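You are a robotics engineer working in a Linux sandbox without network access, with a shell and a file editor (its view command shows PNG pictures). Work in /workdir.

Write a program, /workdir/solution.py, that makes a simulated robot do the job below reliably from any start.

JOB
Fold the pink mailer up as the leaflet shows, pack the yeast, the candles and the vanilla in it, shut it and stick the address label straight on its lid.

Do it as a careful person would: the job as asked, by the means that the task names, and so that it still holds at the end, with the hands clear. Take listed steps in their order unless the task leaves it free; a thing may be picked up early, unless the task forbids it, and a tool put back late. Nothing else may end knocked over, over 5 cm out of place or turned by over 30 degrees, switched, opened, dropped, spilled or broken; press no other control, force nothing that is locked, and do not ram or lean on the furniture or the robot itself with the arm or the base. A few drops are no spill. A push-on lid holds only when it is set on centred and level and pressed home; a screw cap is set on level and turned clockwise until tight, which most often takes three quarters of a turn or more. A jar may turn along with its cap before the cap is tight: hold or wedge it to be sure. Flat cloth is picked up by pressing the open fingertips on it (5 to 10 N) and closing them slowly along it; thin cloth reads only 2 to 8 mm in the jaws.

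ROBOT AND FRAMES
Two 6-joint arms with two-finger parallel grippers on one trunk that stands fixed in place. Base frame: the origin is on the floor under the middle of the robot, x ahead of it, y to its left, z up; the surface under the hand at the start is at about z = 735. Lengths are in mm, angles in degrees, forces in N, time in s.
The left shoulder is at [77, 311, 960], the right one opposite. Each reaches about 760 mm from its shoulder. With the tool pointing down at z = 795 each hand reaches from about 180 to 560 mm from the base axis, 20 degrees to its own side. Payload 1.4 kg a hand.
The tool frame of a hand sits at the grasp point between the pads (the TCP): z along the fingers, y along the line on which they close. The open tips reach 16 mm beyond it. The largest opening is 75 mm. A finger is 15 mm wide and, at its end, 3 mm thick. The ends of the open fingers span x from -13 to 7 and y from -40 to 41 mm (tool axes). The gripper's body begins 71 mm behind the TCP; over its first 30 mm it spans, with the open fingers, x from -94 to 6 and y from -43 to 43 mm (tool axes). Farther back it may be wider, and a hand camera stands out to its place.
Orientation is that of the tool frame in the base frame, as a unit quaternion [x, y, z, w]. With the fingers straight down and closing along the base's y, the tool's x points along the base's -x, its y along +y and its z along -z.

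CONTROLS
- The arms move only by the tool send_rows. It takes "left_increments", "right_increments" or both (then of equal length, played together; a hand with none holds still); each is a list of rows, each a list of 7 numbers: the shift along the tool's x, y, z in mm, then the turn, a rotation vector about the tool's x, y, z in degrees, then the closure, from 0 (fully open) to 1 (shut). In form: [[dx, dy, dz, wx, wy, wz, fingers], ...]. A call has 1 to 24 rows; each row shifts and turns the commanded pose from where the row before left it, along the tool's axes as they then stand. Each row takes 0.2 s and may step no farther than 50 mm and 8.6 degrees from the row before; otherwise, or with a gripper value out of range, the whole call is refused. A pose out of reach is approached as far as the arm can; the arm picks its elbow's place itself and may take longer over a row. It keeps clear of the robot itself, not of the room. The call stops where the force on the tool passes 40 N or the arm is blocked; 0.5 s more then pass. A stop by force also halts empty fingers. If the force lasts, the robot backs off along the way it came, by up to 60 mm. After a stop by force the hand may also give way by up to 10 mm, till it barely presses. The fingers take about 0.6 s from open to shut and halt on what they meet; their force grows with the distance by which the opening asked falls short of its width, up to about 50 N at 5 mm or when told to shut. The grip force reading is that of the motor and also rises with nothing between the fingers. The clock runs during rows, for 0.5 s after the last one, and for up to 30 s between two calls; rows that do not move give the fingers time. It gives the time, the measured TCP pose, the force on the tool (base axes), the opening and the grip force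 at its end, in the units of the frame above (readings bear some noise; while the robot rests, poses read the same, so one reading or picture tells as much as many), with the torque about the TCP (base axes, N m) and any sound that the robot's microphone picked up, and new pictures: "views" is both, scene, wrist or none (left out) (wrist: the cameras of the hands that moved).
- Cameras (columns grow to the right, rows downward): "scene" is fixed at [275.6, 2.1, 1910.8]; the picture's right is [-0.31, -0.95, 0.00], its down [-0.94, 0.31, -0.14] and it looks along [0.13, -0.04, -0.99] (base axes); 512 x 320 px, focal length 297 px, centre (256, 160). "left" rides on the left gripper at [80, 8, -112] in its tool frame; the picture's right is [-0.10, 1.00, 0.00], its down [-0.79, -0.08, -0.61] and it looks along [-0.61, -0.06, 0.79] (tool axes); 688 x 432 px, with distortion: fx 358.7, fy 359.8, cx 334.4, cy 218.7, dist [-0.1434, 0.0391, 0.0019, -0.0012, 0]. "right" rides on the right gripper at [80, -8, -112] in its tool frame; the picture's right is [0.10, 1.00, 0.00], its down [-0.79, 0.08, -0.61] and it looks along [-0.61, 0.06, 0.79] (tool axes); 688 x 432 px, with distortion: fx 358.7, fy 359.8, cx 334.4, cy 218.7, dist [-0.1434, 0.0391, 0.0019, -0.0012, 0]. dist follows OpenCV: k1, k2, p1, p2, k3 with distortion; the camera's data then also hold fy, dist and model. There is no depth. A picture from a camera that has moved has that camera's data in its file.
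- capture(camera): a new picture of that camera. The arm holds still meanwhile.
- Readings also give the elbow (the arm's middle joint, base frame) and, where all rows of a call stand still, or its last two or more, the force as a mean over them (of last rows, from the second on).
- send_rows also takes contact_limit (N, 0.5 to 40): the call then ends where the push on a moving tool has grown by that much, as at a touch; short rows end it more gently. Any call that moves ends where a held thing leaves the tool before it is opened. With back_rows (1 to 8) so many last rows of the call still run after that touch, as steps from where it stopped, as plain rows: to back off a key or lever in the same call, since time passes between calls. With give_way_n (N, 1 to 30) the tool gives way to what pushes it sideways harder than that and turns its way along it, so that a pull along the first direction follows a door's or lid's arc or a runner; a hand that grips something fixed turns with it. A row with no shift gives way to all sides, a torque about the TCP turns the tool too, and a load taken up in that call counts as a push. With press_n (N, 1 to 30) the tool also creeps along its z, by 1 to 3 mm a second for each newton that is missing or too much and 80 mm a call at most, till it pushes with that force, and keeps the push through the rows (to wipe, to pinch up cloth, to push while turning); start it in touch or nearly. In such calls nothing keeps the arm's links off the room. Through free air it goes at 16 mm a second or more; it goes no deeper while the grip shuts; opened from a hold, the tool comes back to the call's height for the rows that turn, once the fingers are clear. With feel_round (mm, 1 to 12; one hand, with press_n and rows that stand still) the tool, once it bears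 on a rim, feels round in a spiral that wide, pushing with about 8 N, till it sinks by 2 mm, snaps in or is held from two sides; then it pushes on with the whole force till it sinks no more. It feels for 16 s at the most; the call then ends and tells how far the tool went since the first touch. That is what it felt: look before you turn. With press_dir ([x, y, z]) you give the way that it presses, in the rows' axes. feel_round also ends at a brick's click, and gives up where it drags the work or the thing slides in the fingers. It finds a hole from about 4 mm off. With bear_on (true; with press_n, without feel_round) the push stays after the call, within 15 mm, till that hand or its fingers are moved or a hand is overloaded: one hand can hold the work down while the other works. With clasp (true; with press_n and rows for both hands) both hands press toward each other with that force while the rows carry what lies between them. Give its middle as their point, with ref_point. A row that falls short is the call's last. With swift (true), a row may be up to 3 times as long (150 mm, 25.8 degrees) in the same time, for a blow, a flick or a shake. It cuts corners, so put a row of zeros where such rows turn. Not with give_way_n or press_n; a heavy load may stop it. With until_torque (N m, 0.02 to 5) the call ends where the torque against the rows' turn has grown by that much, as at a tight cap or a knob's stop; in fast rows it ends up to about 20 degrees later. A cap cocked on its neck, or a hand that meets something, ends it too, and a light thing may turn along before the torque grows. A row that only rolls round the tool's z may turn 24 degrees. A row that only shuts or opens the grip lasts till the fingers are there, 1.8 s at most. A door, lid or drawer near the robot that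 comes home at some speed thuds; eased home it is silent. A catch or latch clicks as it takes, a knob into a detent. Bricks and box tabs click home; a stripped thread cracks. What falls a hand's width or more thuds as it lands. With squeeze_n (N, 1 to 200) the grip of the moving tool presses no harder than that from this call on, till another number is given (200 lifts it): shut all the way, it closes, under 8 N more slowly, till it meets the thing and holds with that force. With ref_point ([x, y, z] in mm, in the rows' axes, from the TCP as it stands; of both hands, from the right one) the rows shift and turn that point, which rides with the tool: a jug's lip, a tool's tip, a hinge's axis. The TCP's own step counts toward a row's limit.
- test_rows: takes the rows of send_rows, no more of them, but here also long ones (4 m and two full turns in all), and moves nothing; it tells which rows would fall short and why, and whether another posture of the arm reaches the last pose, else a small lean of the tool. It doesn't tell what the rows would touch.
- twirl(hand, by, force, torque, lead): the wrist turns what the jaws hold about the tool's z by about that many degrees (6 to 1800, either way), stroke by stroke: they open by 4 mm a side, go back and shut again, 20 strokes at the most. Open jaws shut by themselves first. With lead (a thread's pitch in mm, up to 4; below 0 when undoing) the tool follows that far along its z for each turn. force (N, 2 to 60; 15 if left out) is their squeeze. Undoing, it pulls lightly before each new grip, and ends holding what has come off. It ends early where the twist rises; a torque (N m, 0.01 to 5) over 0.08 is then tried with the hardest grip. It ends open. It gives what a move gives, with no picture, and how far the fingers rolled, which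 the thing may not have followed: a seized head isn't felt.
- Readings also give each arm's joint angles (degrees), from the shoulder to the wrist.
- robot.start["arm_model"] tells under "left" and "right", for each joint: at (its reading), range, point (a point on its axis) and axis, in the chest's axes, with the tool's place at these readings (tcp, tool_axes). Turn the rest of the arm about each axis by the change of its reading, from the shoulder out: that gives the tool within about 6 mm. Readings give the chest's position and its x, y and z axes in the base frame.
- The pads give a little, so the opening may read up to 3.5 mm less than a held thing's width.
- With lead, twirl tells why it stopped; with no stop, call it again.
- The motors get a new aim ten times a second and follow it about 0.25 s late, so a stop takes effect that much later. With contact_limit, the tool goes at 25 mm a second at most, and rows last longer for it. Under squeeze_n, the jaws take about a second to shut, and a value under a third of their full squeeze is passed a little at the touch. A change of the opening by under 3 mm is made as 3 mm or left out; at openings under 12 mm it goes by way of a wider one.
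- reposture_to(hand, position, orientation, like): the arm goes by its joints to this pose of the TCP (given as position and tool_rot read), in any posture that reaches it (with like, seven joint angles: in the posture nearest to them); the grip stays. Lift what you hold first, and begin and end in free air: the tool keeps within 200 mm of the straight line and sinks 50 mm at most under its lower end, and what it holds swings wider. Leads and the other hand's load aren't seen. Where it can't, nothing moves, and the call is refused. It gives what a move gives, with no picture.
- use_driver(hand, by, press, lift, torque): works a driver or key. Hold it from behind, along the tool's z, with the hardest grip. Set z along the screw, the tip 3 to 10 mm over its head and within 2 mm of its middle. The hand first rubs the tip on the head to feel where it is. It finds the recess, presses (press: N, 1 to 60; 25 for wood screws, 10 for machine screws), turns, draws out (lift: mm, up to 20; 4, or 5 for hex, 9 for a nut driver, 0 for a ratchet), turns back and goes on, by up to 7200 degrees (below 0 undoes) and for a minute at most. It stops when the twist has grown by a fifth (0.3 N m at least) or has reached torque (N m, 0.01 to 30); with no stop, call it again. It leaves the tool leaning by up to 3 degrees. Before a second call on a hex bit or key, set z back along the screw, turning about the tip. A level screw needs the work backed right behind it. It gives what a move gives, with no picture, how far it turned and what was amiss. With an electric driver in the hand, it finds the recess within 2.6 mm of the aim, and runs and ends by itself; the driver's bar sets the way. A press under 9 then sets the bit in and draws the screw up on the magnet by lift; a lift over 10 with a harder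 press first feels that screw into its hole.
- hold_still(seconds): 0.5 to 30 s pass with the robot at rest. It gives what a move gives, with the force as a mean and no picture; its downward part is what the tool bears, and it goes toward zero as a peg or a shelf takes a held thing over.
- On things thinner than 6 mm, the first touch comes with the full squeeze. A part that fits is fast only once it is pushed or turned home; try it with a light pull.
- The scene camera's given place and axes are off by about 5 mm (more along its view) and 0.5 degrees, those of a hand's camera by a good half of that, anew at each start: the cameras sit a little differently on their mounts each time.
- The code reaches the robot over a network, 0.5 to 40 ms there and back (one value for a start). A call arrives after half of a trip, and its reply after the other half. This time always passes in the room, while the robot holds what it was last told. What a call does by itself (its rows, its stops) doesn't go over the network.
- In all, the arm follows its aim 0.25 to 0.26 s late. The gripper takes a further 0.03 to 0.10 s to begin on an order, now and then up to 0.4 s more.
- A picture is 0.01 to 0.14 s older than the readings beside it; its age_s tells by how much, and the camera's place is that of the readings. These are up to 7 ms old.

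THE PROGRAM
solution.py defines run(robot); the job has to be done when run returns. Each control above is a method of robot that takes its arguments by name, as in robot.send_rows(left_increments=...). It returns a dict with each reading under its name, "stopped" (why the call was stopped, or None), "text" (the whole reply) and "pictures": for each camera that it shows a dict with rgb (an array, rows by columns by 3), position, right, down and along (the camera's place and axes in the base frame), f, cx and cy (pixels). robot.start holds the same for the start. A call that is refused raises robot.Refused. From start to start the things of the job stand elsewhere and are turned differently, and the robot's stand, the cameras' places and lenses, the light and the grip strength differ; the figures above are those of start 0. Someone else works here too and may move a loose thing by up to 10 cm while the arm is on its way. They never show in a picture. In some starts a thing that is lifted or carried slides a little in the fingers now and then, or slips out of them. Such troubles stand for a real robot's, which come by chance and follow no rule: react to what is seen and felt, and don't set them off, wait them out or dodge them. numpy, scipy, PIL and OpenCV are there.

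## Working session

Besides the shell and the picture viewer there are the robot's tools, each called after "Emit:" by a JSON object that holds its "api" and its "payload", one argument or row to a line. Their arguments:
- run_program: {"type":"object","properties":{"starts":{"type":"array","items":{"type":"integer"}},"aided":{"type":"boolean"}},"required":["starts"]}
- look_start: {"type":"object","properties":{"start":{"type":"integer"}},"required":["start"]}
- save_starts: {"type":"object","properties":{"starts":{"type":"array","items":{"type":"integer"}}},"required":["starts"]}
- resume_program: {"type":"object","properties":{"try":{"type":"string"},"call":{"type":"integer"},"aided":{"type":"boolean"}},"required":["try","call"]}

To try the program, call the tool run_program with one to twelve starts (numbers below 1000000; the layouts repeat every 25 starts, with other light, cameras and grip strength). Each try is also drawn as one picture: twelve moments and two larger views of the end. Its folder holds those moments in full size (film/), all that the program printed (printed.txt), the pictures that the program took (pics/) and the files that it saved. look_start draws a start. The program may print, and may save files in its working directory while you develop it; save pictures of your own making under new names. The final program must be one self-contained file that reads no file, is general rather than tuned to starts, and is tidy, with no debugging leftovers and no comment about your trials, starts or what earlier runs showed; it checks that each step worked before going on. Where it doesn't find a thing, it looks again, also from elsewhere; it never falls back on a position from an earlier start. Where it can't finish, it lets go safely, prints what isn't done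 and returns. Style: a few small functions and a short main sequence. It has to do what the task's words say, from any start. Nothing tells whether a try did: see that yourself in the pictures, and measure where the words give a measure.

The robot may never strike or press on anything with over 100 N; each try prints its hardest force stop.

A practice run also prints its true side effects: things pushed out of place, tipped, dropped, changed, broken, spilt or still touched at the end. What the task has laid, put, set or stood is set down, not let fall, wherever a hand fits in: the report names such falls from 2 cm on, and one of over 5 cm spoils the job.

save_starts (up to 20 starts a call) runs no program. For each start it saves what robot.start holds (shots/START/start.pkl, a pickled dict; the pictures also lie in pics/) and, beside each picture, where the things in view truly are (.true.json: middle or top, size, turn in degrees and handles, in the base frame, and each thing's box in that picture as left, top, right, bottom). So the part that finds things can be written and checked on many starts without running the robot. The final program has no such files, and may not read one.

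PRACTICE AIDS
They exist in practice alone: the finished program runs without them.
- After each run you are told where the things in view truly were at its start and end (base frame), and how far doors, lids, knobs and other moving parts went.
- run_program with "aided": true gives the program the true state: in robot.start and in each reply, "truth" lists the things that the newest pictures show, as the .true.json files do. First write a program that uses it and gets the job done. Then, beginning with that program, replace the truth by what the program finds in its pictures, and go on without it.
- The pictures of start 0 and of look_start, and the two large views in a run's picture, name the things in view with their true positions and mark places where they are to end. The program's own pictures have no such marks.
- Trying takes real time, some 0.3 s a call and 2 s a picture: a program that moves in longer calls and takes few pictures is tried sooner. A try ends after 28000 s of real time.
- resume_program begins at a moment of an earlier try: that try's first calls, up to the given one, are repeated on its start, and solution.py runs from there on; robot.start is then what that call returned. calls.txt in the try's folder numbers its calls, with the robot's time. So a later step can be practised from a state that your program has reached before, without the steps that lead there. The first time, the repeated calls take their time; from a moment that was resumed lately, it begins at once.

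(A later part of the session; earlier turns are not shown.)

```bash
cd /workdir; cat src/d_fold.py src/h_main.py; cat dev/dt.py; cat mk.sh
```

```text
def hold(bot, arm, box, spot, R, force=20, height=130):
    """Press something to the table with closed fingers."""
    arm.use()
    side, at = box.toward(arm), vec(*spot)
    bot.travel(arm, side(at + height * Z, R), grip=1)
    bot.go(arm, side(at + 15 * Z, R))
    bot.go(arm, side(at, R), side(at, R, -force * Z), step=5)


def clamp(bot, arm, box, spot, R):
    """Hold the box down by one of its walls."""
    side, at = box.toward(arm), vec(*spot)
    arm.use()
    bot.travel(arm, side(at + 80 * Z, R), grip=0.4)
    bot.land(arm, side(at, R), 35 * Z)
    bot.jaws(arm, 0, rows=5, squeeze_n=40)
    if arm.width < 1:
        raise Failed("the wall was missed")
    bot.go(arm, side(at, R, -16 * Z), step=5)
    show(bot, arm, side, 'clamped')


def crease(bot, arm, box, hinge, out, length, R, angle, squeeze):
    """Break a flat panel's crease: one finger presses by the hinge, the other grips the free edge, and the hand rolls."""
    side, out = box.toward(arm), vec(*out, 0)
    axis, press = np.cross(out, Z), -23 * Z
    inner = -arm.side * np.sign(R[:, 1] @ out)
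    opening = min(75, length + 6)
    pivot, level = vec(*hinge, CARD) + out * (length - opening), turn(axis, -2.5) @ R
    arm.use(Y * inner * (opening / 2 + 3))
    bot.travel(arm, side(pivot + 100 * Z, level), grip=1 - opening / 75)
    bot.land(arm, side(pivot + 8 * Z, level))
    bot.go(arm, side(pivot, level), side(pivot, level, press), step=4)
    bot.jaws(arm, length - 9, rows=5, squeeze_n=10)
    show(bot, arm, side, 'pinched')
    arm.use(Y * inner * (arm.width / 2 + 4.5))
    pivot[:2] = side.local(arm.aim.p)[:2]
    bot.go(arm, side(pivot, turn(axis, 2) @ R, press), step=3)
    rolled = turn(axis, angle) @ R
    bot.go(arm, side(pivot, rolled, press), step=4, squeeze_n=squeeze)
    bot.wait(2)
    show(bot, arm, side, 'rolled')
    held = arm.width > length - 8
    rolled = turn(axis, 0.7 * (angle - 14)) @ R
    bot.go(arm, side(pivot, rolled, press), side(pivot + 3 * Z, rolled), step=5)
    bot.go(arm, side(pivot + 3 * Z - 25 * rolled[:, 2], rolled), step=8, grip=1 - min(75, length + 5) / 75, squeeze_n=200)
    bot.go(arm, side(pivot + 110 * Z, R))
    arm.use()
    arm.busy = False
    return held


# How a fingertip pushes each panel round. A row gives, for one angle of the fold: the tip's place on the flat
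# blank and its distance behind the panel, the hand's bearing and leans, the push, and the jaws' opening.
STROKES = {
    "back": [(10, 262, 70, 26, 180, -33, 46, 0.3, 0), (45, 258, 60, 24, 180, -30, 48, 1.2, 0),
             (70, 272, 60, 16, 180, -20, 48, 1.3, 0), (90, 270, 60, 7, 180, -12, 50, 1.3, 0), (140, 270, 60, 4, 180, 0, 50, 1.4, 0)],
    "front": [(12, -128, 60, 12, 90, -20, 25, 0, 0), (22, -126, 60, 15, 90, -20, 25, 0.5, 0), (45, -119, 60, 12, 90, -20, 25, 3.5, 0),
              (70, -111, 60, 7, 90, -21, 25, 4, 0), (90, -110, 60, 3.5, 90, -22, 25, 4.5, 0), (132, -110, 60, 3, 90, -14, 25, 5, 0), (150, -112, 60, 3, 90, -8, 22, 11, 0)],
    "back ear": [(-15, 90, 140, 8, 195, -10, 48, 0, 0), (20, 90, 139, 4, 200, -10, 48, 2, 0),
                 (90, 90, 137, 4, 220, -25, 42, 2, 0), (150, 90, 139, 2, 240, -38, 28, 2, 0), (160, 90, 140, 2, 244, -38, 25, 2, 0)],
    "side": [(14, -10, 237, 12, 180, -20, 25, 0, 0), (22, -10, 234, 16, 180, -20, 25, 0.3, 0), (52, -10, 226, 10, 180, -21, 22, 1.2, 0),
             (82, -10, 224, 4, 180, -22, 15, 1.3, 0), (97, -10, 224, 4, 180, -29, 10, 1.3, 72), (128, -10, 224, 4, 180, -29, 14, 2, 72),
             (154, -10, 224, 3, 180, -29, 22, 3, 72), (167, -10, 224, 2, 180, -29, 24, 3, 62), (180, -10, 223, 1, 180, -29, 22, 3.5, 59),
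             (213, -10, 222, 0, 180, -29, 10, 5, 50), (240, -10, 224, 0, 180, -29, 2, 4, 38), (255, -10, 224, 0, 180, -29, -2, 2, 27),
             (270, -10, 224, 0, 180, -29, -2, 0, 14)],
}


def stroke_pose(side, name, folds, angle):
    """The hand's pose and opening at one angle of a stroke."""
    keys = np.array(STROKES[name])
    u, v, behind, bearing, ahead, outward, push, opening = (np.interp(angle, keys[:, 0], k) for k in keys.T[1:])
    if name == "back":
        R, t = lift({"back": angle, "lid": min(8, angle / 6)}, "flap")
    elif name == "side":
        outer = np.interp(angle, (22, 52, 128), (0, 17, 90))
        top = np.interp(angle, (22, 52, 213, 270), (0, 9, 13, 70))
        R, t = lift({("outer", 1): outer, ("top", 1): top, ("inner", 1): angle - outer - top}, ("inner", 1))
    else:
        panel = name if name in PANELS else (name, 1)
        R, t = lift({**folds, panel: angle}, panel)
    tool = hand(bearing, ahead, outward)
    tip = R @ vec(u, v, -behind) + t + tool[:, 1] * np.sign(tool[1, 1]) * opening / 2
    tip[2] = max(tip[2], 12)
    pull = np.interp(angle, (110, 140, 215, 250), (0, 2, 2, 0)) if name == "side" else 0
    return side(tip, tool, push * R[:, 2] - pull * Y), opening


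def stroke(bot, arm, box, name, folds, start, top, away):
    """Come in from `away` and push a panel round from start to top degrees."""
    side = box.toward(arm)
    arm.use()
    p, R, _ = stroke_pose(side, name, folds, start)[0]
    near = p + side.axes @ away
    bot.travel(arm, Pose(vec(*near[:2], max(near[2] + 10, TABLE + 130)), R), grip=1)
    bot.go(arm, Pose(near + 30 * Z, R), Pose(near + 12 * Z, R))
    arm.sync()
    bot.go(arm, Pose(near, R), Pose(p, R), step=9)
    arm.sync()
    for angle in [*np.linspace(start, top, round((top - start) / 13) + 1)[1:], top, top]:
        pose, opening = stroke_pose(side, name, folds, angle)
        for _ in range(3):
            bot.go(arm, pose, step=12, grip=1 - opening / 75, squeeze_n=10)
            lag = (pose.p - arm.pose.p) @ pose.f / max(0.1, norm(pose.f))
            arm.sync()
            show(bot, arm, side, '%s %d' % (name, angle), pose)
            if lag < 4:
                break
        else:
            raise Failed(f"the {name} panel did not give way")


def relax(bot, arm, box, name, folds, top, away):
    """Let a panel spring back gently and leave it."""
    side = box.toward(arm)
    angles = np.linspace(top, 0.7 * (top - 20) - 15, 7)[1:]
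    poses = [stroke_pose(side, name, folds, angle)[0] for angle in angles]
    arm.bias *= 0
    bot.go(arm, *[Pose(p, R, f * share) for (p, R, f), share in zip(poses, (0.8, 0.6, 0.4, 0.2, 0, 0))], step=12)
    bot.go(arm, Pose(poses[-1].p + side.axes @ away, poses[-1].R))
    show(bot, arm, side, name + ' left')
    rise(bot, arm)


def turn_ear(bot, arm, box, start):
    """Take a front ear that stands at start degrees by its top edge, and turn it in well past square."""
    side = box.toward(arm)

    def at(angle, above=0):
        R, t = lift({"front": 87, ("front ear", 1): angle}, ("front ear", 1))
        tool = lift({"front": 87, ("front ear", 1): max(angle, 30)}, ("front ear", 1))[0] @ turn(Z, 10) @ frame(X, -Y)
        return side(R @ vec(-114, 126, CARD / 2) + t + above * Z, tool)

    gripped = max(start, 30)
    arm.use()
    bot.travel(arm, at(start, 90), grip=0.2)
    bot.land(arm, at(start), 35 * Z)
    bot.go(arm, *[at(gripped)] * 3, step=6, grip=1, squeeze_n=20)
    show(bot, arm, side, 'gripped')
    bot.go(arm, *map(at, np.linspace(gripped, 156, 13)[1:]))
    bot.wait(4)
    show(bot, arm, side, 'turned')
    bot.go(arm, *map(at, (135, 115, 95)))
    bot.jaws(arm, 22, squeeze_n=200)
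    bot.go(arm, at(95, 40), at(95, 100))
    show(bot, arm, side, 'ear left')
    rise(bot, arm)


def anchor(bot, arm, box, back):
    """Pull the back wall upright by one of its ears, and hold the mailer down by it."""
    side = box.toward(arm)

    def at(wall, ear, above=0, press=0):
        R, t = lift({"back": wall, ("back ear", 1): ear}, ("back ear", 1))
        tool = hand(180, 48 - wall, 0)
        return side(R @ vec(98, 136, CARD / 2) + t - above * tool[:, 2], tool, -press * Z)

    arm.use()
    bot.travel(arm, at(back, 78, 110), grip=0.35)
    bot.land(arm, at(back, 78), 35 * Z)
    bot.jaws(arm, 0, squeeze_n=40)
    show(bot, arm, side, 'gripped')
    if arm.width < 1:
        raise Failed("the back ear was missed")
    bot.go(arm, at(90, 88, press=4), at(91, 88, press=14), step=4)
    show(bot, arm, side, 'anchored')


def seat(bot, arm, box):
    """Push the rolled-in wall flat with one finger and press on its top with the palm till the tabs click."""
    side, clicks = box.toward(arm), bot.clicks

    def at(height, out=0, press=0):
        return side((-42, 95.3, height), hand(180, -45, 0), (0, out, -press))

    bot.jaws(arm, 18, squeeze_n=200)
    arm.use((47, 0, -47))
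    bot.go(arm, at(30, 3), step=5)
    tab(bot, arm, 'leant')
    bot.jaws(arm, 10.8)
    for out in (7, 8, 6, 9, 7):
        bot.go(arm, at(17, out - 1, 4), at(17, out, 12), at(17, out, 30), step=3)
        bot.wait(2)
        tab(bot, arm, 'pressed')
        bot.go(arm, at(17, 1, 30), step=3)
        bot.wait(1.5)
        tab(bot, arm, 'eased')
        if bot.clicks >= clicks + 2:
            break
    else:
        raise Failed("the side wall's tabs did not click")
    bot.go(arm, at(17, 0, 12), step=3)
    tab(bot, arm, 'seated')


def fold_side(bot, arm, box):
    """Raise a side wall, roll it in over the ears and lock it."""
    stroke(bot, arm, box, "side", {}, 14, 240, 18 * Y)
    bot.go(arm, *[stroke_pose(box.toward(arm), "side", {}, 262)[0]] * 5, step=4, grip=1, squeeze_n=25)
    bot.jaws(arm, 0, squeeze_n=45)
    bot.wait(2)
    tab(bot, arm, 'pinched')
    seat(bot, arm, box)


def crease_side(bot, arm, helper, box, attempt):
    crease(bot, arm, box.place, (0, 174 + (0, 3, -2, 5)[attempt]), (0, 1), 67, hand(180, -15, 0), 42, 20)
    box["inner", arm.side] = 21


def lift_back(bot, arm, helper, box, attempt):
    """Raise the back wall and lid part way, which leaves room to push the mailer on from the robot."""
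    if box["back"] < 13:
        hinge = (61.5 + (4, 7, 1.5, 5.5)[attempt], 116)
        if not crease(bot, arm, box.place, hinge, (1, 0), 65.5, hand(90, 0, 0), 52, 20) and not attempt:
            return
    hold(bot, helper, box.place, (5, 10, CARD), hand(90, -20, 15))
    stroke(bot, arm, box.place, "back", {}, 10, 90, 40 * Y)
    bot.wait(2)
    relax(bot, arm, box.place, "back", {}, 90, vec(0, 60, 20))
    box["back"] = 41


def crease_front(bot, arm, helper, box, attempt):
    crease(bot, arm, box.place, (-61.5 - (0, 3, -2, 5)[attempt], 60), (-1, 0), 69, hand(90, 0, 18), 41, 20)
    box["front"] = 20


def raise_front(bot, arm, helper, box, attempt):
    top = 150 if box["front"] < 70 else 155
    hold(bot, helper, box.place, (32, 30, CARD), hand(90, 0, 35))
    stroke(bot, arm, box.place, "front", {}, max(12, box["front"] - 12), top, -20 * X)
    bot.wait(5)
    relax(bot, arm, box.place, "front", {}, top, vec(-15, 0, 20))
    box["front"], box["front ear", 1], box["front ear", -1] = 86, -11, -11


def raise_back(bot, arm, helper, box, attempt):
    hold(bot, helper, box.place, (-5, 150, CARD), hand(180, 0, 40))
    stroke(bot, arm, box.place, "back", {}, box["back"] - 8, 136, 40 * Y)
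    bot.wait(5)
    relax(bot, arm, box.place, "back", {}, 136, vec(0, 60, 20))
    box["back"] = 76


def turn_back_ear(bot, arm, helper, box, attempt):
    hold(bot, helper, box.place, (0, 22, CARD), hand(90, 0, 30), height=170)
    stroke(bot, arm, box.place, "back ear", {"back": 69}, -15, 157 + attempt, vec(5, 45, 35))
    bot.wait(4)
    relax(bot, arm, box.place, "back ear", {"back": 69}, 157, vec(0, 30, 40))
    box["back"], box["back ear", arm.side] = 66, 89


def turn_front_ear(bot, arm, helper, box, attempt):
    ear = box["front ear", arm.side]
    hold(bot, helper, box.place, (0, 135, CARD), hand(90, 0, 35), force=15)
    turn_ear(bot, arm, box.place, ear if ear > 45 else 0)
    box["front ear", arm.side] = 89


def lock_side(bot, arm, helper, box, attempt):
    if box["outer", helper.side] > 85:
        clamp(bot, helper, box.place, (-15, 95, 50), hand(180, -29, 0))
    else:
        anchor(bot, helper, box.place, box["back"])
    fold_side(bot, arm, box.place)
    for name in ("front ear", "back ear", "outer", "top", "inner"):
        box[name, arm.side] = 90
    box["front"] = box["back"] = 90


def clamp_front(bot, arm, box):
    clamp(bot, arm, box.place, (-61.5, 45, 46), hand(90, 0, 48))


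def turn_flap(bot, arm, helper, box, attempt):
    clamp_front(bot, helper, box)
    bend_flap(bot, arm, box.place)
    box["flap"], box["lid"] = 66, -9


def turn_wing(bot, arm, helper, box, attempt):
    clamp_front(bot, helper, box)
    fold_wing(bot, arm, box.place)
    box["wing", arm.side] = 92


def shut(bot, arm, helper, box, attempt):
    shut_lid(bot, arm, box.place)
    box["lid"], box["flap"] = 91, 88


def folding(action, side, panel, least=None):
    """A step in which the hand on one side repeats an action till a look shows the panel bent by at least that angle.

    With no angle given, the action itself tells whether it has worked.
    """

    def step(bot, table):
        box, (arm, helper) = table.box, bot.arms[::side]
        for attempt in range(4):
            if max(box["outer", LEFT], box["outer", RIGHT]) < 10 and not at_station(table, 1.5):
                bring_to_station(bot, table)
            sure = False
            with tolerating():
                action(bot, arm, helper, box, attempt)
                sure = not least
            let_go(bot, arm)
            let_go(bot, helper)
            look(bot, box, bot.arms, [] if sure else [panel])
            if sure or least and box[panel] >= least - attempt:
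                return
        raise Failed(f"the fold stays at {box[panel]:.0f} degrees")

    return step


def settle(bot, table):
    bring_to_station(bot, table)
    calibrate(bot, table.box)


def push_on(bot, table):
    table.station[0] = bot.origin[0] + 408
    bring_to_station(bot, table)


def swing(bot, table):
    box = table.box
    for _ in range(3):
        angle = min(26, 23 - box.state[2])
        with tolerating():
            swing_box(bot, bot.right, box.place, angle)
            box.state[:3] += vec(2.2, 0.8, 1) * angle
        let_go(bot, bot.right)
        look(bot, box, bot.arms)
        if box.state[2] > 14:
            return
    raise Failed("the box did not turn")


def label_box(bot, table):
    box, label, (left, right) = table.box, table.label, bot.arms
    views = (see_from(bot, right, label.place.world(75 * Z), label.place(Z, hand(90, lean, 0)).R, (250,)) for lean in (-45, -30, -15, 0))
    print('label', spot(next(filter(None, views), None), label, label.state[:2], 40, label.state[2] + np.arange(-20, 21, 10)))
    cart(bot, label, 'label')
    R = pinch_axes(right, label.place)
    print('skew', np.degrees(rotvec(R @ hand(90, -45, 0).T)))
    take_label(bot, right, label.place, R)
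    place = Place(*box.place.world(-20 * Y)[:2], box.state[2])
    bot.travel(right, peeled(place, R, 125, 72))
    print('still there', spot(see(bot), label, label.state[:2], 15, label.state[2:]))
    see(bot, right)
    see(bot, left)
    stick_label(bot, right, left, place, R)
    lookout(bot, right, box)
    dab(bot, left, place)
    look(bot, box, bot.arms)


LEFT, RIGHT = 1, -1
STEPS = {
    "find the things": survey,
    "move the cartons aside": clear_station,
    "lay the blank straight": settle,
    "crease the left wall": folding(crease_side, LEFT, ("inner", LEFT), 14),
    "crease the right wall": folding(crease_side, RIGHT, ("inner", RIGHT), 14),
    "lift the lid": folding(lift_back, RIGHT, "back", 30),
    "push the blank on": push_on,
    "crease the front wall": folding(crease_front, RIGHT, "front", 14),
    "raise the front wall": folding(raise_front, RIGHT, "front", 81),
    "raise the back wall": folding(raise_back, RIGHT, "back", 69),
    "turn in the left back ear": folding(turn_back_ear, LEFT, ("back ear", LEFT), 78),
    "turn in the right back ear": folding(turn_back_ear, RIGHT, ("back ear", RIGHT), 78),
    "turn in the left front ear": folding(turn_front_ear, LEFT, ("front ear", LEFT), 72),
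    "turn in the right front ear": folding(turn_front_ear, RIGHT, ("front ear", RIGHT), 72),
    "lock the left wall": folding(lock_side, LEFT, ("outer", LEFT)),
    "lock the right wall": folding(lock_side, RIGHT, ("outer", RIGHT)),
    "pack the cartons": pack,
    "bend the flap": folding(turn_flap, LEFT, "flap", 53),
    "fold the left wing": folding(turn_wing, LEFT, ("wing", LEFT), 80),
    "fold the right wing": folding(turn_wing, RIGHT, ("wing", RIGHT), 80),
    "shut the lid": folding(shut, RIGHT, "lid", 86),
    "turn the box": swing,
    "stick on the label": label_box,
}


np.set_printoptions(precision=1, suppress=True, linewidth=200)
import pickle,time,traceback,glob
LONG={'front':'front wall','back':'back wall','lid':'lid','flap':'tuck flap'}; ABBR={'front':'F','back':'B','lid':'lid','flap':'flap'}
for s_,w_ in((1,'left'),(-1,'right')):
    for k_,l_,a_ in(('front ear','front ear','e%sF'),('back ear','back ear','e%sB'),('wing','lid wing','w%s'),('outer','outer wall','%so'),('top','wall top','%st'),('inner','inner wall','%si')):
        LONG[k_,s_]=w_+' '+l_; ABBR[k_,s_]=a_%w_[0].upper()
SHORT={'pink mailer '+LONG[k]:ABBR[k] for k in LONG}
D=dict(calls=0,T={},age={},off=(np.zeros(2),np.zeros(2),0.),truth=False,looks=0,table=None,verbose=True)
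_print=print
def print(*a):
    with open('log.txt','a') as f: _print(*a,file=f)
def ang(n):
    t=D['T'].get('pink mailer '+LONG[n]); return t['now'] if t else 0.
def toworld(x,y,h):
    a,b,d=D['off']; return np.r_[b+(turn(Z,d)@vec(x-a[0],y-a[1],0))[:2],wrap(h+d)]
def truebox(raw=False):
    T,A=D['T'],D['age']; l,r='pink mailer left wall top','pink mailer right wall top'
    if A.get('pink mailer',-1)>=min(A.get(l,-1),A.get(r,-1)): t=T['pink mailer']; v=(*t['centre'][:2],t['yaw']+90)
    else: l,r=vec(*T[l]['pivot']),vec(*T[r]['pivot']); v=(*(l+r)[:2]/2,math.degrees(math.atan2(r[0]-l[0],l[1]-r[1])))
    return vec(*v) if raw else toworld(*v)
def tr(b):
    o=[]; done=all(ang((k,s))>80 for k in('top',) for s in(1,-1))
    for t in b.last.get('truth') or []:
        if 'now' in t and abs(t['now'])>1.9 and not(done and 86<t['now']<94 and ('wall' in t['name'] or 'ear' in t['name'])): o.append('%s=%.0f'%(SHORT.get(t['name'],t['name']),t['now']))
    return ' '.join(['M%.0f,%.0f y%.0f t%s'%(*truebox(),D['T'].get('pink mailer',{}).get('tilt'))]+sorted(o)) if D['T'] else ''
def show(b,arm,F,tag='',aim=None):
    i=lambda v:','.join('%.0f'%x for x in v)
    print('  #%d'%D['calls'],tag,arm.name[0],'tip',i(F.local(arm.pose.p)),'err',i(F.local(arm.pose.p)-F.local((aim or arm.aim).p)),'F',i(F.axes.T@arm.force),'w',arm.width,tr(b))
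def tab(b,arm,tag):
    if not D['T']: return
    a,t,i=[ang((k,arm.side)) for k in('outer','top','inner')]
    r=np.radians(np.cumsum([a,t,i])); y=98.5+np.cos(r)@[69,7,68.5]; z=np.sin(r)@[69,7,68.5]
    print('  #%d'%D['calls'],tag,'w',arm.width,'F',arm.force,'at',Place(*truebox()).toward(arm).local(arm.pose.p),a,t,i,'tab %.1f %.1f'%(y,z),'clicks',b.clicks)
NAMES={'yellow':'yeast','blue':'candles','green':'vanilla','white':'address label'}
def cart(b,c,tag):
    t=D['T'].get(NAMES[c.colour])
    if not t: return
    w=toworld(*t['centre'][:2],t['yaw']+90); M=Place(*truebox())
    print('  #%d'%D['calls'],tag,t['name'],'est',c.state,'off',c.state[:2]-w[:2],'%.1f'%wrap(c.state[2]-w[2],180),'z',t['centre'][2],'tilt',t['tilt'],'w',b.left.width,'inbox',M.local(vec(*w[:2],0))[:2],'%.0f'%wrap(w[2]-M.heading,180))
def lab(b,arm,P,tag):
    t=D['T'].get('address label')
    if not t: return
    w=toworld(*t['centre'][:2],t['yaw']+90)
    print('  #%d'%D['calls'],tag,'tip',P.local(arm.pose.p),'F',arm.force,'w',arm.width,P.local(vec(*w[:2],t['centre'][2])),'yaw %.1f'%wrap(w[2]-P.heading),'tilt',t['tilt'],t['foot_top_z'])
KEEP=('q_aim','push','bias','lag','grip','point','cal','sent','q','reading','width','force','busy','adrift')
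def armstate(a): return {k:(tuple(v) if isinstance(v,Pose) else v if np.isscalar(v) else v.copy()) for k in KEEP for v in[getattr(a,k)]}
def setarm(a,d): a.__dict__.update({k:Pose(*v) if isinstance(v,tuple) else v for k,v in d.items()})
def things(t): return [t.box,t.label,t.feeder,*t.cartons.values()]
SEEN=[]
_see,_look,_adjust=see,look,adjust
def see(b,arm=None):
    v=_see(b,arm); p=dict(D['cap']['pictures'][arm.name if arm else 'scene']); p['rgb']=cv2.imencode('.png',np.asarray(p['rgb']))[1]
    SEEN.append((p,[armstate(a) for a in b.arms],arm.name if arm else None)); return v
def adjust(arm,views,box):
    s=_adjust(arm,views,box); print('cal',arm.name,len(views),'%.2f'%s,arm.cal)
    if D['T']: t=truebox(True); D['off']=(t[:2],box.state[:2].copy(),wrap(box.state[2]-t[2]))
    return s
_crease=crease
def crease(*a):
    h=_crease(*a); print('  held',h); return h
def look(b,box,arms=(),loose=()):
    SEEN.clear(); before=box.state.copy(); t0=time.time(); err=None
    try: _look(b,box,arms,loose)
    except Failed as e: err=e
    D['looks']+=1; true=np.r_[truebox(),[ang(n) for n in FOLDS]] if D['T'] else None
    pickle.dump((SEEN,before,true,D['step'],loose),open('look%02d.pkl'%D['looks'],'wb'))
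    if D['T']:
        d=wrap(box.state-true)
        print('#%d look%d'%(D['calls'],D['looks']),box.state[:3],'off',d[:3],' '.join('%s=%.0f%s'%(ABBR[n],t,'(%+.0f)'%e if abs(e)>2.5 else '') for n,t,e in zip(FOLDS,true[3:],d[3:]) if abs(t)>1.9 or abs(e)>2.5),err or '')
        if D['truth'] and D['step'] not in list(STEPS)[:3]: box.state=true; err=None
    else: print('#%d look%d'%(D['calls'],D['looks']),box.state,err or '')
    if err: raise err
    return box.place
def devrun(robot,resume=None,stop=None,truth=False,steps=None):
    class Shim: pass
    steps=steps or STEPS; s=Shim(); table=Table(); first=0; points={}
    if resume:
        run_=glob.glob('/workdir/runs/%s*'%resume)[0]; s.start=pickle.load(open(run_+'/start.pkl','rb')); points=pickle.load(open(run_+'/points.pkl','rb'))
        name=min(points,key=lambda k:(round(abs(points[k]['t']-robot.start['time_s']),1),-points[k]['i'])); P=points[name]; print('resume',name,P['t'],robot.start['time_s'])
        first=list(steps).index(name); points={k:v for k,v in points.items() if v['i']<P['i']}
    else: s.start=robot.start
    pickle.dump(dict(s.start),open('start.pkl','wb')); b=Bot(s); note=b.note
    def rec(r):
        note(r)
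        for t in r.get('truth') or []: D['T'][t['name']]=t; D['age'][t['name']]=D['calls']
        for l in r['text'].split('\n'):
            if 'out of reach' in l or l and not l.startswith(('left','right','time_s','chest','truth','stops so','picture','scene')): print('  #%d TEXT'%D['calls'],l.replace('approached as far as the arm can: ','')[:170])
    b.note=rec; rec({**robot.start,'text':''})
    if resume:
        for a,d in zip(b.arms,P['arms']): setarm(a,d)
        for t,v in zip(things(table),P['things']): t.state=v
        table.edge,table.station=P['table']; D.update(P['D'])
    class Count:
        Refused=getattr(robot,'Refused',Exception)
        def capture(s,camera):
            D['calls']+=1; D['cap']=r=robot.capture(camera=camera)
            for t in r.get('truth') or []: D['T'][t['name']]=t; D['age'][t['name']]=D['calls']
            return r
        def __getattr__(s,n):
            D['calls']+=1; return getattr(robot,n)
    b.robot=Count(); D['truth']=truth; D['bot']=b; D['table']=table
    for i,(n,step) in list(enumerate(steps.items()))[first:]:
        D['step']=n
        points[n]=dict(i=i,t=b.last['time_s'],arms=[armstate(a) for a in b.arms],things=[t.state.copy() for t in things(table)],table=(table.edge,table.station),D=pickle.loads(pickle.dumps({k:D[k] for k in('calls','T','age','off','looks')})))
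        pickle.dump(points,open('points.pkl','wb')); print('== %s  resume call %d  t=%.0f'%(n,D['calls']+1,b.last['time_s']))
        if n==stop: break
        try: step(b,table)
        except Failed as e:
            print('FAILED',n,'#%d'%D['calls'],e,[f.name for f in traceback.extract_tb(e.__traceback__)][1:],tr(b)); _print('FAILED',n,e); return
        if i==0:
            print('edge',table.edge,'station',table.station)
            for c in things(table)[3:]+[table.label]: cart(b,c,'found')
    print('END t=%.0f'%b.last['time_s'],tr(b))
#!/bin/sh
# mk.sh "devrun arguments" [extra dev file]
cat src/a_core.py src/b_blank.py src/c_see.py src/c2_look.py src/d_fold.py src/d2_set.py src/e_pack.py src/f_lid.py src/g_label.py src/h_main.py dev/dt.py $2 > solution.py
printf '\n\ndef run(robot):\n    devrun(robot,%s)\n' "$1" >> solution.py
```

```bash
cd /workdir; cat src/c_see.py src/c2_look.py
```

```text
def corners(xs, ys, zs):
    return np.array([(x, y, z) for x in xs for y in ys for z in zs], float)


def hulls(arm):
    """Point clouds whose convex hulls cover an arm: its fingers, palm, camera, wrist and two long links."""
    p, R, _ = arm.pose
    gap = arm.width / 2
    hand_parts = [corners((-100, 8), (-49, 49), (-68, -100)), corners((-80, -8), (-36, 36), (-100, -260)), corners((0, 100), (-26, 26), (-112, -152))]
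    for side in (1, -1):
        finger = np.vstack([corners((-11, 8), (gap - 4, gap + 7), (4,)), corners((-100, 8), (gap - 4, gap + 32), (-68,))])
        hand_parts.append(finger * vec(1, side, 1))
    joints, cube = arm.chain(arm.q + arm.cal[:6])[2] + arm.cal[6:9], corners(*[(-48, 48)] * 3)
    links = [np.vstack([a + cube, b + cube]) for a, b in zip(joints[1:5], joints[2:6])]
    return [p + (part - arm.point) @ R.T for part in hand_parts] + links


class View:
    """An undistorted picture: how much each pixel looks like each colour, and which pixels the arms leave free."""

    def __init__(self, picture, arms, carrier=None):
        self.lens = np.array([[picture["f"], 0, picture["cx"]], [0, picture.get("fy", picture["f"]), picture["cy"]], [0, 0, 1]])
        rgb = cv2.undistort(np.asarray(picture["rgb"], np.float32), self.lens, vec(*picture.get("dist", [0] * 5)))
        r, g, b = cv2.split(cv2.GaussianBlur(rgb, (0, 0), 0.7))
        self.light = total = r + g + b + 60
        matt = np.minimum(total, 450)  # brightness beyond this is mostly glare, which has no colour
        rosy, warm, self.shade = (r + b - 2 * g) / matt, (r - b) / matt, np.log(total)
        self.tints = {
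            "pink": np.minimum(rosy / 0.06 - 1, 2 - (g - b) / total / 0.03),
            "yellow": (warm - 0.165) / 0.1,
            "blue": (-0.012 - warm) / 0.05,
            "green": np.minimum(-0.085 - rosy, 0.24 - (r - b) / total) / 0.07,
            "white": (total / cv2.dilate(total, np.ones((81, 81))) - 0.66) / 0.25,
        }
        self.position, self.axes = picture["position"], np.stack([picture[k] for k in ("right", "down", "along")], 1)
        self.carrier = carrier
        if carrier:
            self.q, self.sag = carrier.q, carrier.sag(carrier.q, carrier.push)
            self.rest = carrier.reading.p - carrier.chain(carrier.q)[0]
            self.mount(carrier.cal)
        parts = [part for arm in arms for part in hulls(arm) if ((part - self.position) @ self.axes[:, 2]).min() > 20]
        self.free = 1 - fill(total.shape, self.outlines(parts))

    def mount(self, cal):
        """Put a hand's camera where this calibration of its arm has it."""
        p, R, _ = self.carrier.true_pose(self.q, cal, self.sag)
        self.position = p + self.rest + R @ (self.carrier.mount[0] + cal[9:12])
        self.axes = R @ rot(np.radians(cal[12:15])) @ self.carrier.mount[1]

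    def project(self, points):
        pixels = (points - self.position) @ self.axes
        return pixels[:, :2] / np.maximum(pixels[:, 2:], 20) * self.lens.diagonal()[:2] + self.lens[:2, 2]

    def outlines(self, faces):
        return [self.project(face) for face in faces]

    def evidence(self, colour):
        return np.clip(self.tints[colour], -1, 1) * self.free

    def from_above(self, image, corner, step, size):
        """The image laid on the level plane through corner, with x along its rows; also the map from pixels to it."""
        H = self.lens @ self.axes.T @ np.stack([step * X, step * Y, corner - self.position], 1)
        return cv2.warpPerspective(image, H, (size, size), flags=cv2.INTER_LINEAR | cv2.WARP_INVERSE_MAP), np.linalg.inv(H)

    def edges(self, outlines, colour, reach):
        """Find the colour's edge near points of a silhouette: their weights on its corners, normals, edge pixels and count."""
        points, blends, normals, first = np.vstack(outlines), [], [], 0
        for outline in outlines:
            for i, j in zip(range(len(outline)), np.roll(range(len(outline)), -1)):
                (du, dv), length = outline[j] - outline[i], norm(outline[j] - outline[i])
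                shares = np.arange(3, min(length, 2000) - 2, 3) / max(length, 1)
                blend = np.zeros((len(shares), len(points)))
                blend[:, first + i], blend[:, first + j] = 1 - shares, shares
                normal = vec(dv, -du) / max(length, 1)
                blends.append(blend)
                normals += [normal * np.sign(normal @ (outline[i] - outline.mean(0)))] * len(shares)
            first += len(outline)
        blends, normals = np.vstack(blends), np.reshape(normals, (-1, 2))

        def profile(image, offsets):
            u, v = ((blends @ points)[:, None] + normals[:, None] * offsets[:, None]).T
            return map_coordinates(image, [v, u], order=1).T

        covered = profile(fill(self.free.shape, outlines), vec(2, 4)).max(1) > 0.1
        shown = ~covered & (profile(self.free, vec(-3, 0, 3)).min(1) > 0.9)
        blends, normals, offsets = blends[shown], normals[shown], np.arange(-reach - 3, reach + 3.1)
        tint, free = (np.lib.stride_tricks.sliding_window_view(profile(m, offsets), 7, 1) for m in (self.tints[colour], self.free))
        inner, outer = tint[..., :2].mean(2), tint[..., 5:].mean(2)
        drop = (tint[..., 2] - tint[..., 4]) * (inner > 0) * (outer < 0) * (free.min(2) > 0.9)
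        best = np.arange(len(drop)), (drop * np.exp(-(offsets[3:-3] / reach) ** 2)).argmax(1)
        seen = drop[best] > 0.25
        filled = np.clip((tint[best] - outer[best][:, None]) / np.maximum(inner - outer, 0.1)[best][:, None], 0, 1)
        offset = offsets[best[1]] + filled.sum(1) - 0.5
        return blends[seen], normals[seen], (blends @ points + normals * offset[:, None])[seen], len(seen)


def paint(image, outline, value):
    cv2.fillConvexPoly(image, cv2.convexHull(np.int32(np.clip(outline, -5e3, 5e3) * 16)), value, shift=4)


def fill(shape, outlines):
    mask = np.zeros(shape, np.float32)
    for outline in outlines:
        paint(mask, outline, 1)
    return mask


class Block:
    """A cuboid of one colour. Its state is x, y and the heading of its length."""

    def __init__(self, colour, length, width, bottom, top):
        self.colour, self.length, self.width, self.top, self.state = colour, length, width, top, np.zeros(3)
        points = corners((-length / 2, length / 2), (-width / 2, width / 2), (bottom, top))
        self.faces = points[np.array([(1, 3, 7, 5), (0, 1, 3, 2), (4, 5, 7, 6), (0, 1, 5, 4), (2, 3, 7, 6)])]

    @property
    def place(self):
        return Place(*self.state[:3])

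    def outlines(self, view, state):
        return view.outlines(Place(*state).world(self.faces))

    def footprint(self, state):
        shares = np.linspace(-0.5, 0.5, 7)
        return Place(*state).world(corners(shares * self.length, shares * self.width, (0,)))


class Mailer(Block):
    """The mailer. Its state goes on with the angle of each fold."""

    def __init__(self):
        self.colour, self.top, self.state = "pink", CARD, np.zeros(3 + len(FOLDS))

    def __getitem__(self, name):
        return self.state[3 + FOLDS.index(name)]

    def __setitem__(self, name, angle):
        self.state[3 + FOLDS.index(name)] = angle

    def footprint(self, state):
        return Place(*state[:3]).world(shadow(tuple(self.state[3:])))

    def shown_faces(self, view, state):
        """The side of each panel that faces a camera."""
        place, folds, faces = Place(*state[:3]), dict(zip(FOLDS, state[3:])), []
        for name, panel in PANELS.items():
            R, t = lift(folds, name)
            shown = CARD * ((place.local(view.position) - t) @ R[:, 2] > 0)
            faces.append(place.world(np.array(panel[3]) @ R.T[:2] + shown * R[:, 2] + t))
        return faces

    def outlines(self, view, state):
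        return view.outlines(self.shown_faces(view, state))

    def mismatch(self, view):
        """How badly the present state explains a view: each panel should be pink, and of one shade."""
        labels, evidence = np.zeros(view.free.shape, np.uint8), view.evidence("pink")
        faces = sorted(self.shown_faces(view, self.state), key=lambda face: (face[:, 2].max() > TABLE + 12, -norm(face.mean(0) - view.position)))
        for label, outline in enumerate(view.outlines(faces), 1):
            paint(labels, outline, label)
        inside = (labels > 0) & (evidence > 0)
        means = np.bincount(labels[inside], view.shade[inside]) / np.maximum(np.bincount(labels[inside]), 1)
        return 3 * np.minimum(abs(view.shade[inside] - means[labels[inside]]), 0.5).sum() - evidence[labels > 0].sum()

    def scan(self, views, name, expected):
        """Set one fold to the angle that explains the views best, preferring the expected one."""
        angles, costs = np.arange(-20 * ("ear" in name[0] or name == "lid"), 116, 5), []
        for self[name] in angles:
            costs.append(sum(map(self.mismatch, views)) + 2 * abs(self[name] - expected))
        self[name] = angles[np.argmin(costs)] + 0.1


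def search(view, thing, near, reach, headings, step=3.0):
    """Slide a thing's silhouette over the picture and put it where it matches best; gives that match, up to 1."""
    half = round((reach + 330) / step)
    corner = vec(*near, TABLE + thing.top) - half * step * (X + Y)
    evidence, to_plane = view.from_above(view.evidence(thing.colour), corner, step, 2 * half)
    best, span = -1, round(reach / step)
    for heading in headings:
        state = np.r_[near, heading, thing.state[3:]]
        body = fill(evidence.shape, [cv2.perspectiveTransform(o[None], to_plane)[0] for o in thing.outlines(view, state)])
        rim = cv2.dilate(body, cv2.getStructuringElement(cv2.MORPH_ELLIPSE, (9, 9))) - body
        u, v, w, h = cv2.boundingRect(np.uint8(body + rim))
        pattern = (body / body.sum() - rim / rim.sum())[v:v + h, u:u + w] / 2
        scores = cv2.matchTemplate(np.pad(evidence, span)[v:v + h + 2 * span, u:u + w + 2 * span], pattern, cv2.TM_CCORR)
        _, score, _, at = cv2.minMaxLoc(scores)
        if score > best:
            best, found = score, np.r_[near + (vec(*at) - span) * step, state[2:]]
    thing.state = found
    return best


def fit(scene, colour, start, spread, reaches, noise=1.0, extra=lambda x: []):
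    """Adjust numbers, each expected within its spread, till the outlines that scene gives for them lie on the colour's edges.

    Also gives the share of those outlines that do so in the end.
    """
    x, free = start.copy(), np.nonzero(spread)[0]
    for reach in reaches:
        edges = [view.edges(outlines, colour, reach) for view, outlines in scene(x)]

        def misses(x):
            gaps = [((blends @ np.vstack(outlines) - found) * normals).sum(1) for (_, outlines), (blends, normals, found, _) in zip(scene(x), edges)]
            return np.r_[np.concatenate(gaps) / noise, extra(x), (x - start)[free] / spread[free]]

        now, count = misses(x), sum(len(edge[0]) for edge in edges)
        J = np.stack([misses(x + 0.01 * e) - now for e in np.eye(len(x))[free]], 1) / 0.01
        step, weights = np.zeros(len(free)), np.ones(len(now))
        for _ in range(8):
            gaps = (now + J @ step)[:count] * noise
            weights[:count] = 1 / (1 + (gaps / max(0.7, reach / 5)) ** 2)
            step = -np.linalg.solve(J.T @ (J * weights[:, None]), J.T @ (now * weights))
        x[free] += step
    return x, (abs(gaps) < 2).sum() / max(30, sum(edge[3] for edge in edges))


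def refine(thing, views, spread=(10, 10, 5), reaches=(10, 5, 3, 3)):
    """Fit a thing's silhouette to these views, all but the first of which may be a little askew; gives the share that agrees."""
    n, shifts = len(spread), np.zeros(2 * len(views))

    def scene(x):
        return [(view, [outline + shift for outline in thing.outlines(view, x[:n])]) for view, shift in zip(views, x[n:].reshape(-1, 2))]

    x, share = fit(scene, thing.colour, np.r_[thing.state, shifts], np.r_[spread, 0, 0, shifts[2:] + 1], reaches)
    thing.state = x[:n]
    return share


SIGHT = unit((-0.37, 0, 0.93))  # a hand camera's line of sight just over the fingertips, in tool axes
FINGERTIPS = np.array([(4, 38.5, 0), (4, -38.5, 0)])  # the corners of the open tips that it sees, from TIP
POSTURES = [(180, -15, 0), (180, -29, 15), (180, -10, 45), (220, -25, 40), (255, 0, 40), (135, -20, 30),
            (90, 0, 35), (105, -10, 45), (90, -20, 20), (90, -40, 0), (90, 0, 5)]


def see(bot, arm=None):
    """A new view from the scene camera, or from this arm's."""
    name = arm.name if arm else "scene"
    return View(bot.robot.capture(camera=name)["pictures"][name], bot.arms, arm)


def see_from(bot, arm, target, R, distances):
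    """A view of target from the first of these distances at which the open hand can take the axes R."""
    arm.use()
    for distance in distances:
        pose = Pose(target - R @ (arm.mount[0] + distance * SIGHT), R)
        if pose.p[2] > target[2] + 60 and arm.reaches(pose):
            bot.travel(arm, pose, grip=0)
            bot.wait(0.5)
            return see(bot, arm)


def fingertip(view, point):
    """The pixel at which a dark fingertip ends, looked for near where this point should show."""
    u, v = np.int32(view.project(point[None])[0])
    window = cv2.resize(view.light[v - 22:v + 26, u - 24:u + 24], None, fx=4, fy=4, interpolation=cv2.INTER_CUBIC)
    dark, bright = np.percentile(window, 3), np.median(window[:40])
    parts = cv2.connectedComponents(np.uint8(window < (dark + bright) / 2))[1]
    if bright < dark + 120 or not parts[-1].any():
        return np.full(2, np.nan)
    rows, columns = np.nonzero(parts == np.bincount(parts[-1][parts[-1] > 0]).argmax())
    top = np.sort(rows)[min(12, len(rows) - 1)]
    return (vec(columns[rows < top + 12].mean(), top) + 0.5) / 4 - 0.5 + (u - 24, v - 22)


def adjust(arm, views, box):
    """Fit the arm's calibration to its views of the mailer and of its own fingertips; gives how well they then agree."""

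    def tips(view, cal):
        p, R, _ = arm.true_pose(view.q, cal, view.sag)
        return p + view.rest + FINGERTIPS @ R.T

    def scene(cal):
        for view in views:
            view.mount(cal)
        return [(view, box.outlines(view, box.state)) for view in views]

    def tips_off(cal):
        return np.nan_to_num(views[0].project(tips(views[0], cal)) - seen).ravel() / 0.7

    seen = np.ma.median(np.ma.masked_invalid([[fingertip(view, tip) for tip in tips(view, arm.cal)] for view in views]), 0).filled(np.nan)
    spread = np.repeat((3, 3, 15, 2.5, 0.3), 3)
    cal, share = fit(scene, "pink", np.zeros(15), spread, (60, 45, 30, 20, 12, 8, 8), 11, tips_off)
    if share > 0.6:
        arm.cal = cal
    return share


def calibrate(bot, box):
    """Learn where each hand truly is by looking at the flat blank with it from several sides."""
    for arm in bot.arms:
        for _ in range(3):
            before, side = box.state.copy(), Place(0, 0, 0, arm.side)
            target = np.maximum(box.place.world(50 * X), (430, -np.inf, 0))
            views = [see_from(bot, arm, target, side(Z, hand(*posture)).R, (290, 260, 330)) for posture in POSTURES]
            views = [view for view in views if view]
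            withdraw(bot, arm)
            look(bot, box)
            if len(views) > 2 and norm(box.state - before) < 2 and adjust(arm, views, box) > 0.6:
                break
        else:
            raise Failed(f"the {arm.name} hand's camera did not show the blank where expected")


def rise(bot, arm, height=170):
    """Take the load off a hand and lift it straight up."""
    p, R, _ = arm.aim
    arm.bias *= 0
    ups = [Pose(p + up * Z, R) for up in np.linspace(6, max(12, TABLE + height - p[2]), 4)]
    bot.go(arm, *ups[:1], *[pose for pose in ups if arm.solve(pose, arm.q_aim)[1] < 1][-1:])
    arm.busy = False


def let_go(bot, arm):
    """Unload a hand that is at work, open it, and draw it back along its fingers and then up."""
    if arm.busy:
        arm.bias *= 0
        bot.go(arm, Pose(arm.pose.p, arm.aim.R))
        if arm.width > 1.5:
            bot.jaws(arm, min(75, arm.width + 25), squeeze_n=200)
        p, R, _ = arm.aim
        back = next((back for back in (65, 40) if arm.reaches(Pose(p - back * R[:, 2], R))), 15)
        bot.go(arm, Pose(p - back * R[:, 2], R), step=15)
        arm.use()
        rise(bot, arm)


def withdraw(bot, arm):
    """Take a raised hand out of the scene camera's sight of the table."""
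    arm.use()
    bot.travel(arm, Pose(vec(200, arm.side * 490, TABLE + 240), DOWN), grip=0)


def lookout(bot, arm, box):
    """A view of the mailer from this hand's side."""
    side = box.place.toward(arm)
    return see_from(bot, arm, side.world((-10, 65, 25)), side(Z, hand(105, -10, 35)).R, (400, 370, 340, 310))


def look(bot, box, arms=(), loose=()):
    """Find the mailer anew, with the scene camera and from the lookouts of these arms. The loose folds may stand at any angle."""
    views = [view for view in [lookout(bot, arm, box) for arm in arms] if view]
    views.insert(0, see(bot))
    spread = [10, 10, 5] + [6 if name in loose else 3 * (box[name] not in (0, 90)) for name in FOLDS]
    expected = box.state.copy()
    for attempt in range(3):
        for name in loose:
            box.scan(views, name, expected[3 + FOLDS.index(name)])
        share = refine(box, views, spread)
        if share > 0.6 and (attempt or not loose):
            return
        if share <= 0.6 and attempt < 2:
            search(views[0], box, expected[:2], 130, expected[2] + np.arange(-48, 49, 4))
    if share < 0.45:
        raise Failed("the mailer is not to be seen as it should be")
```

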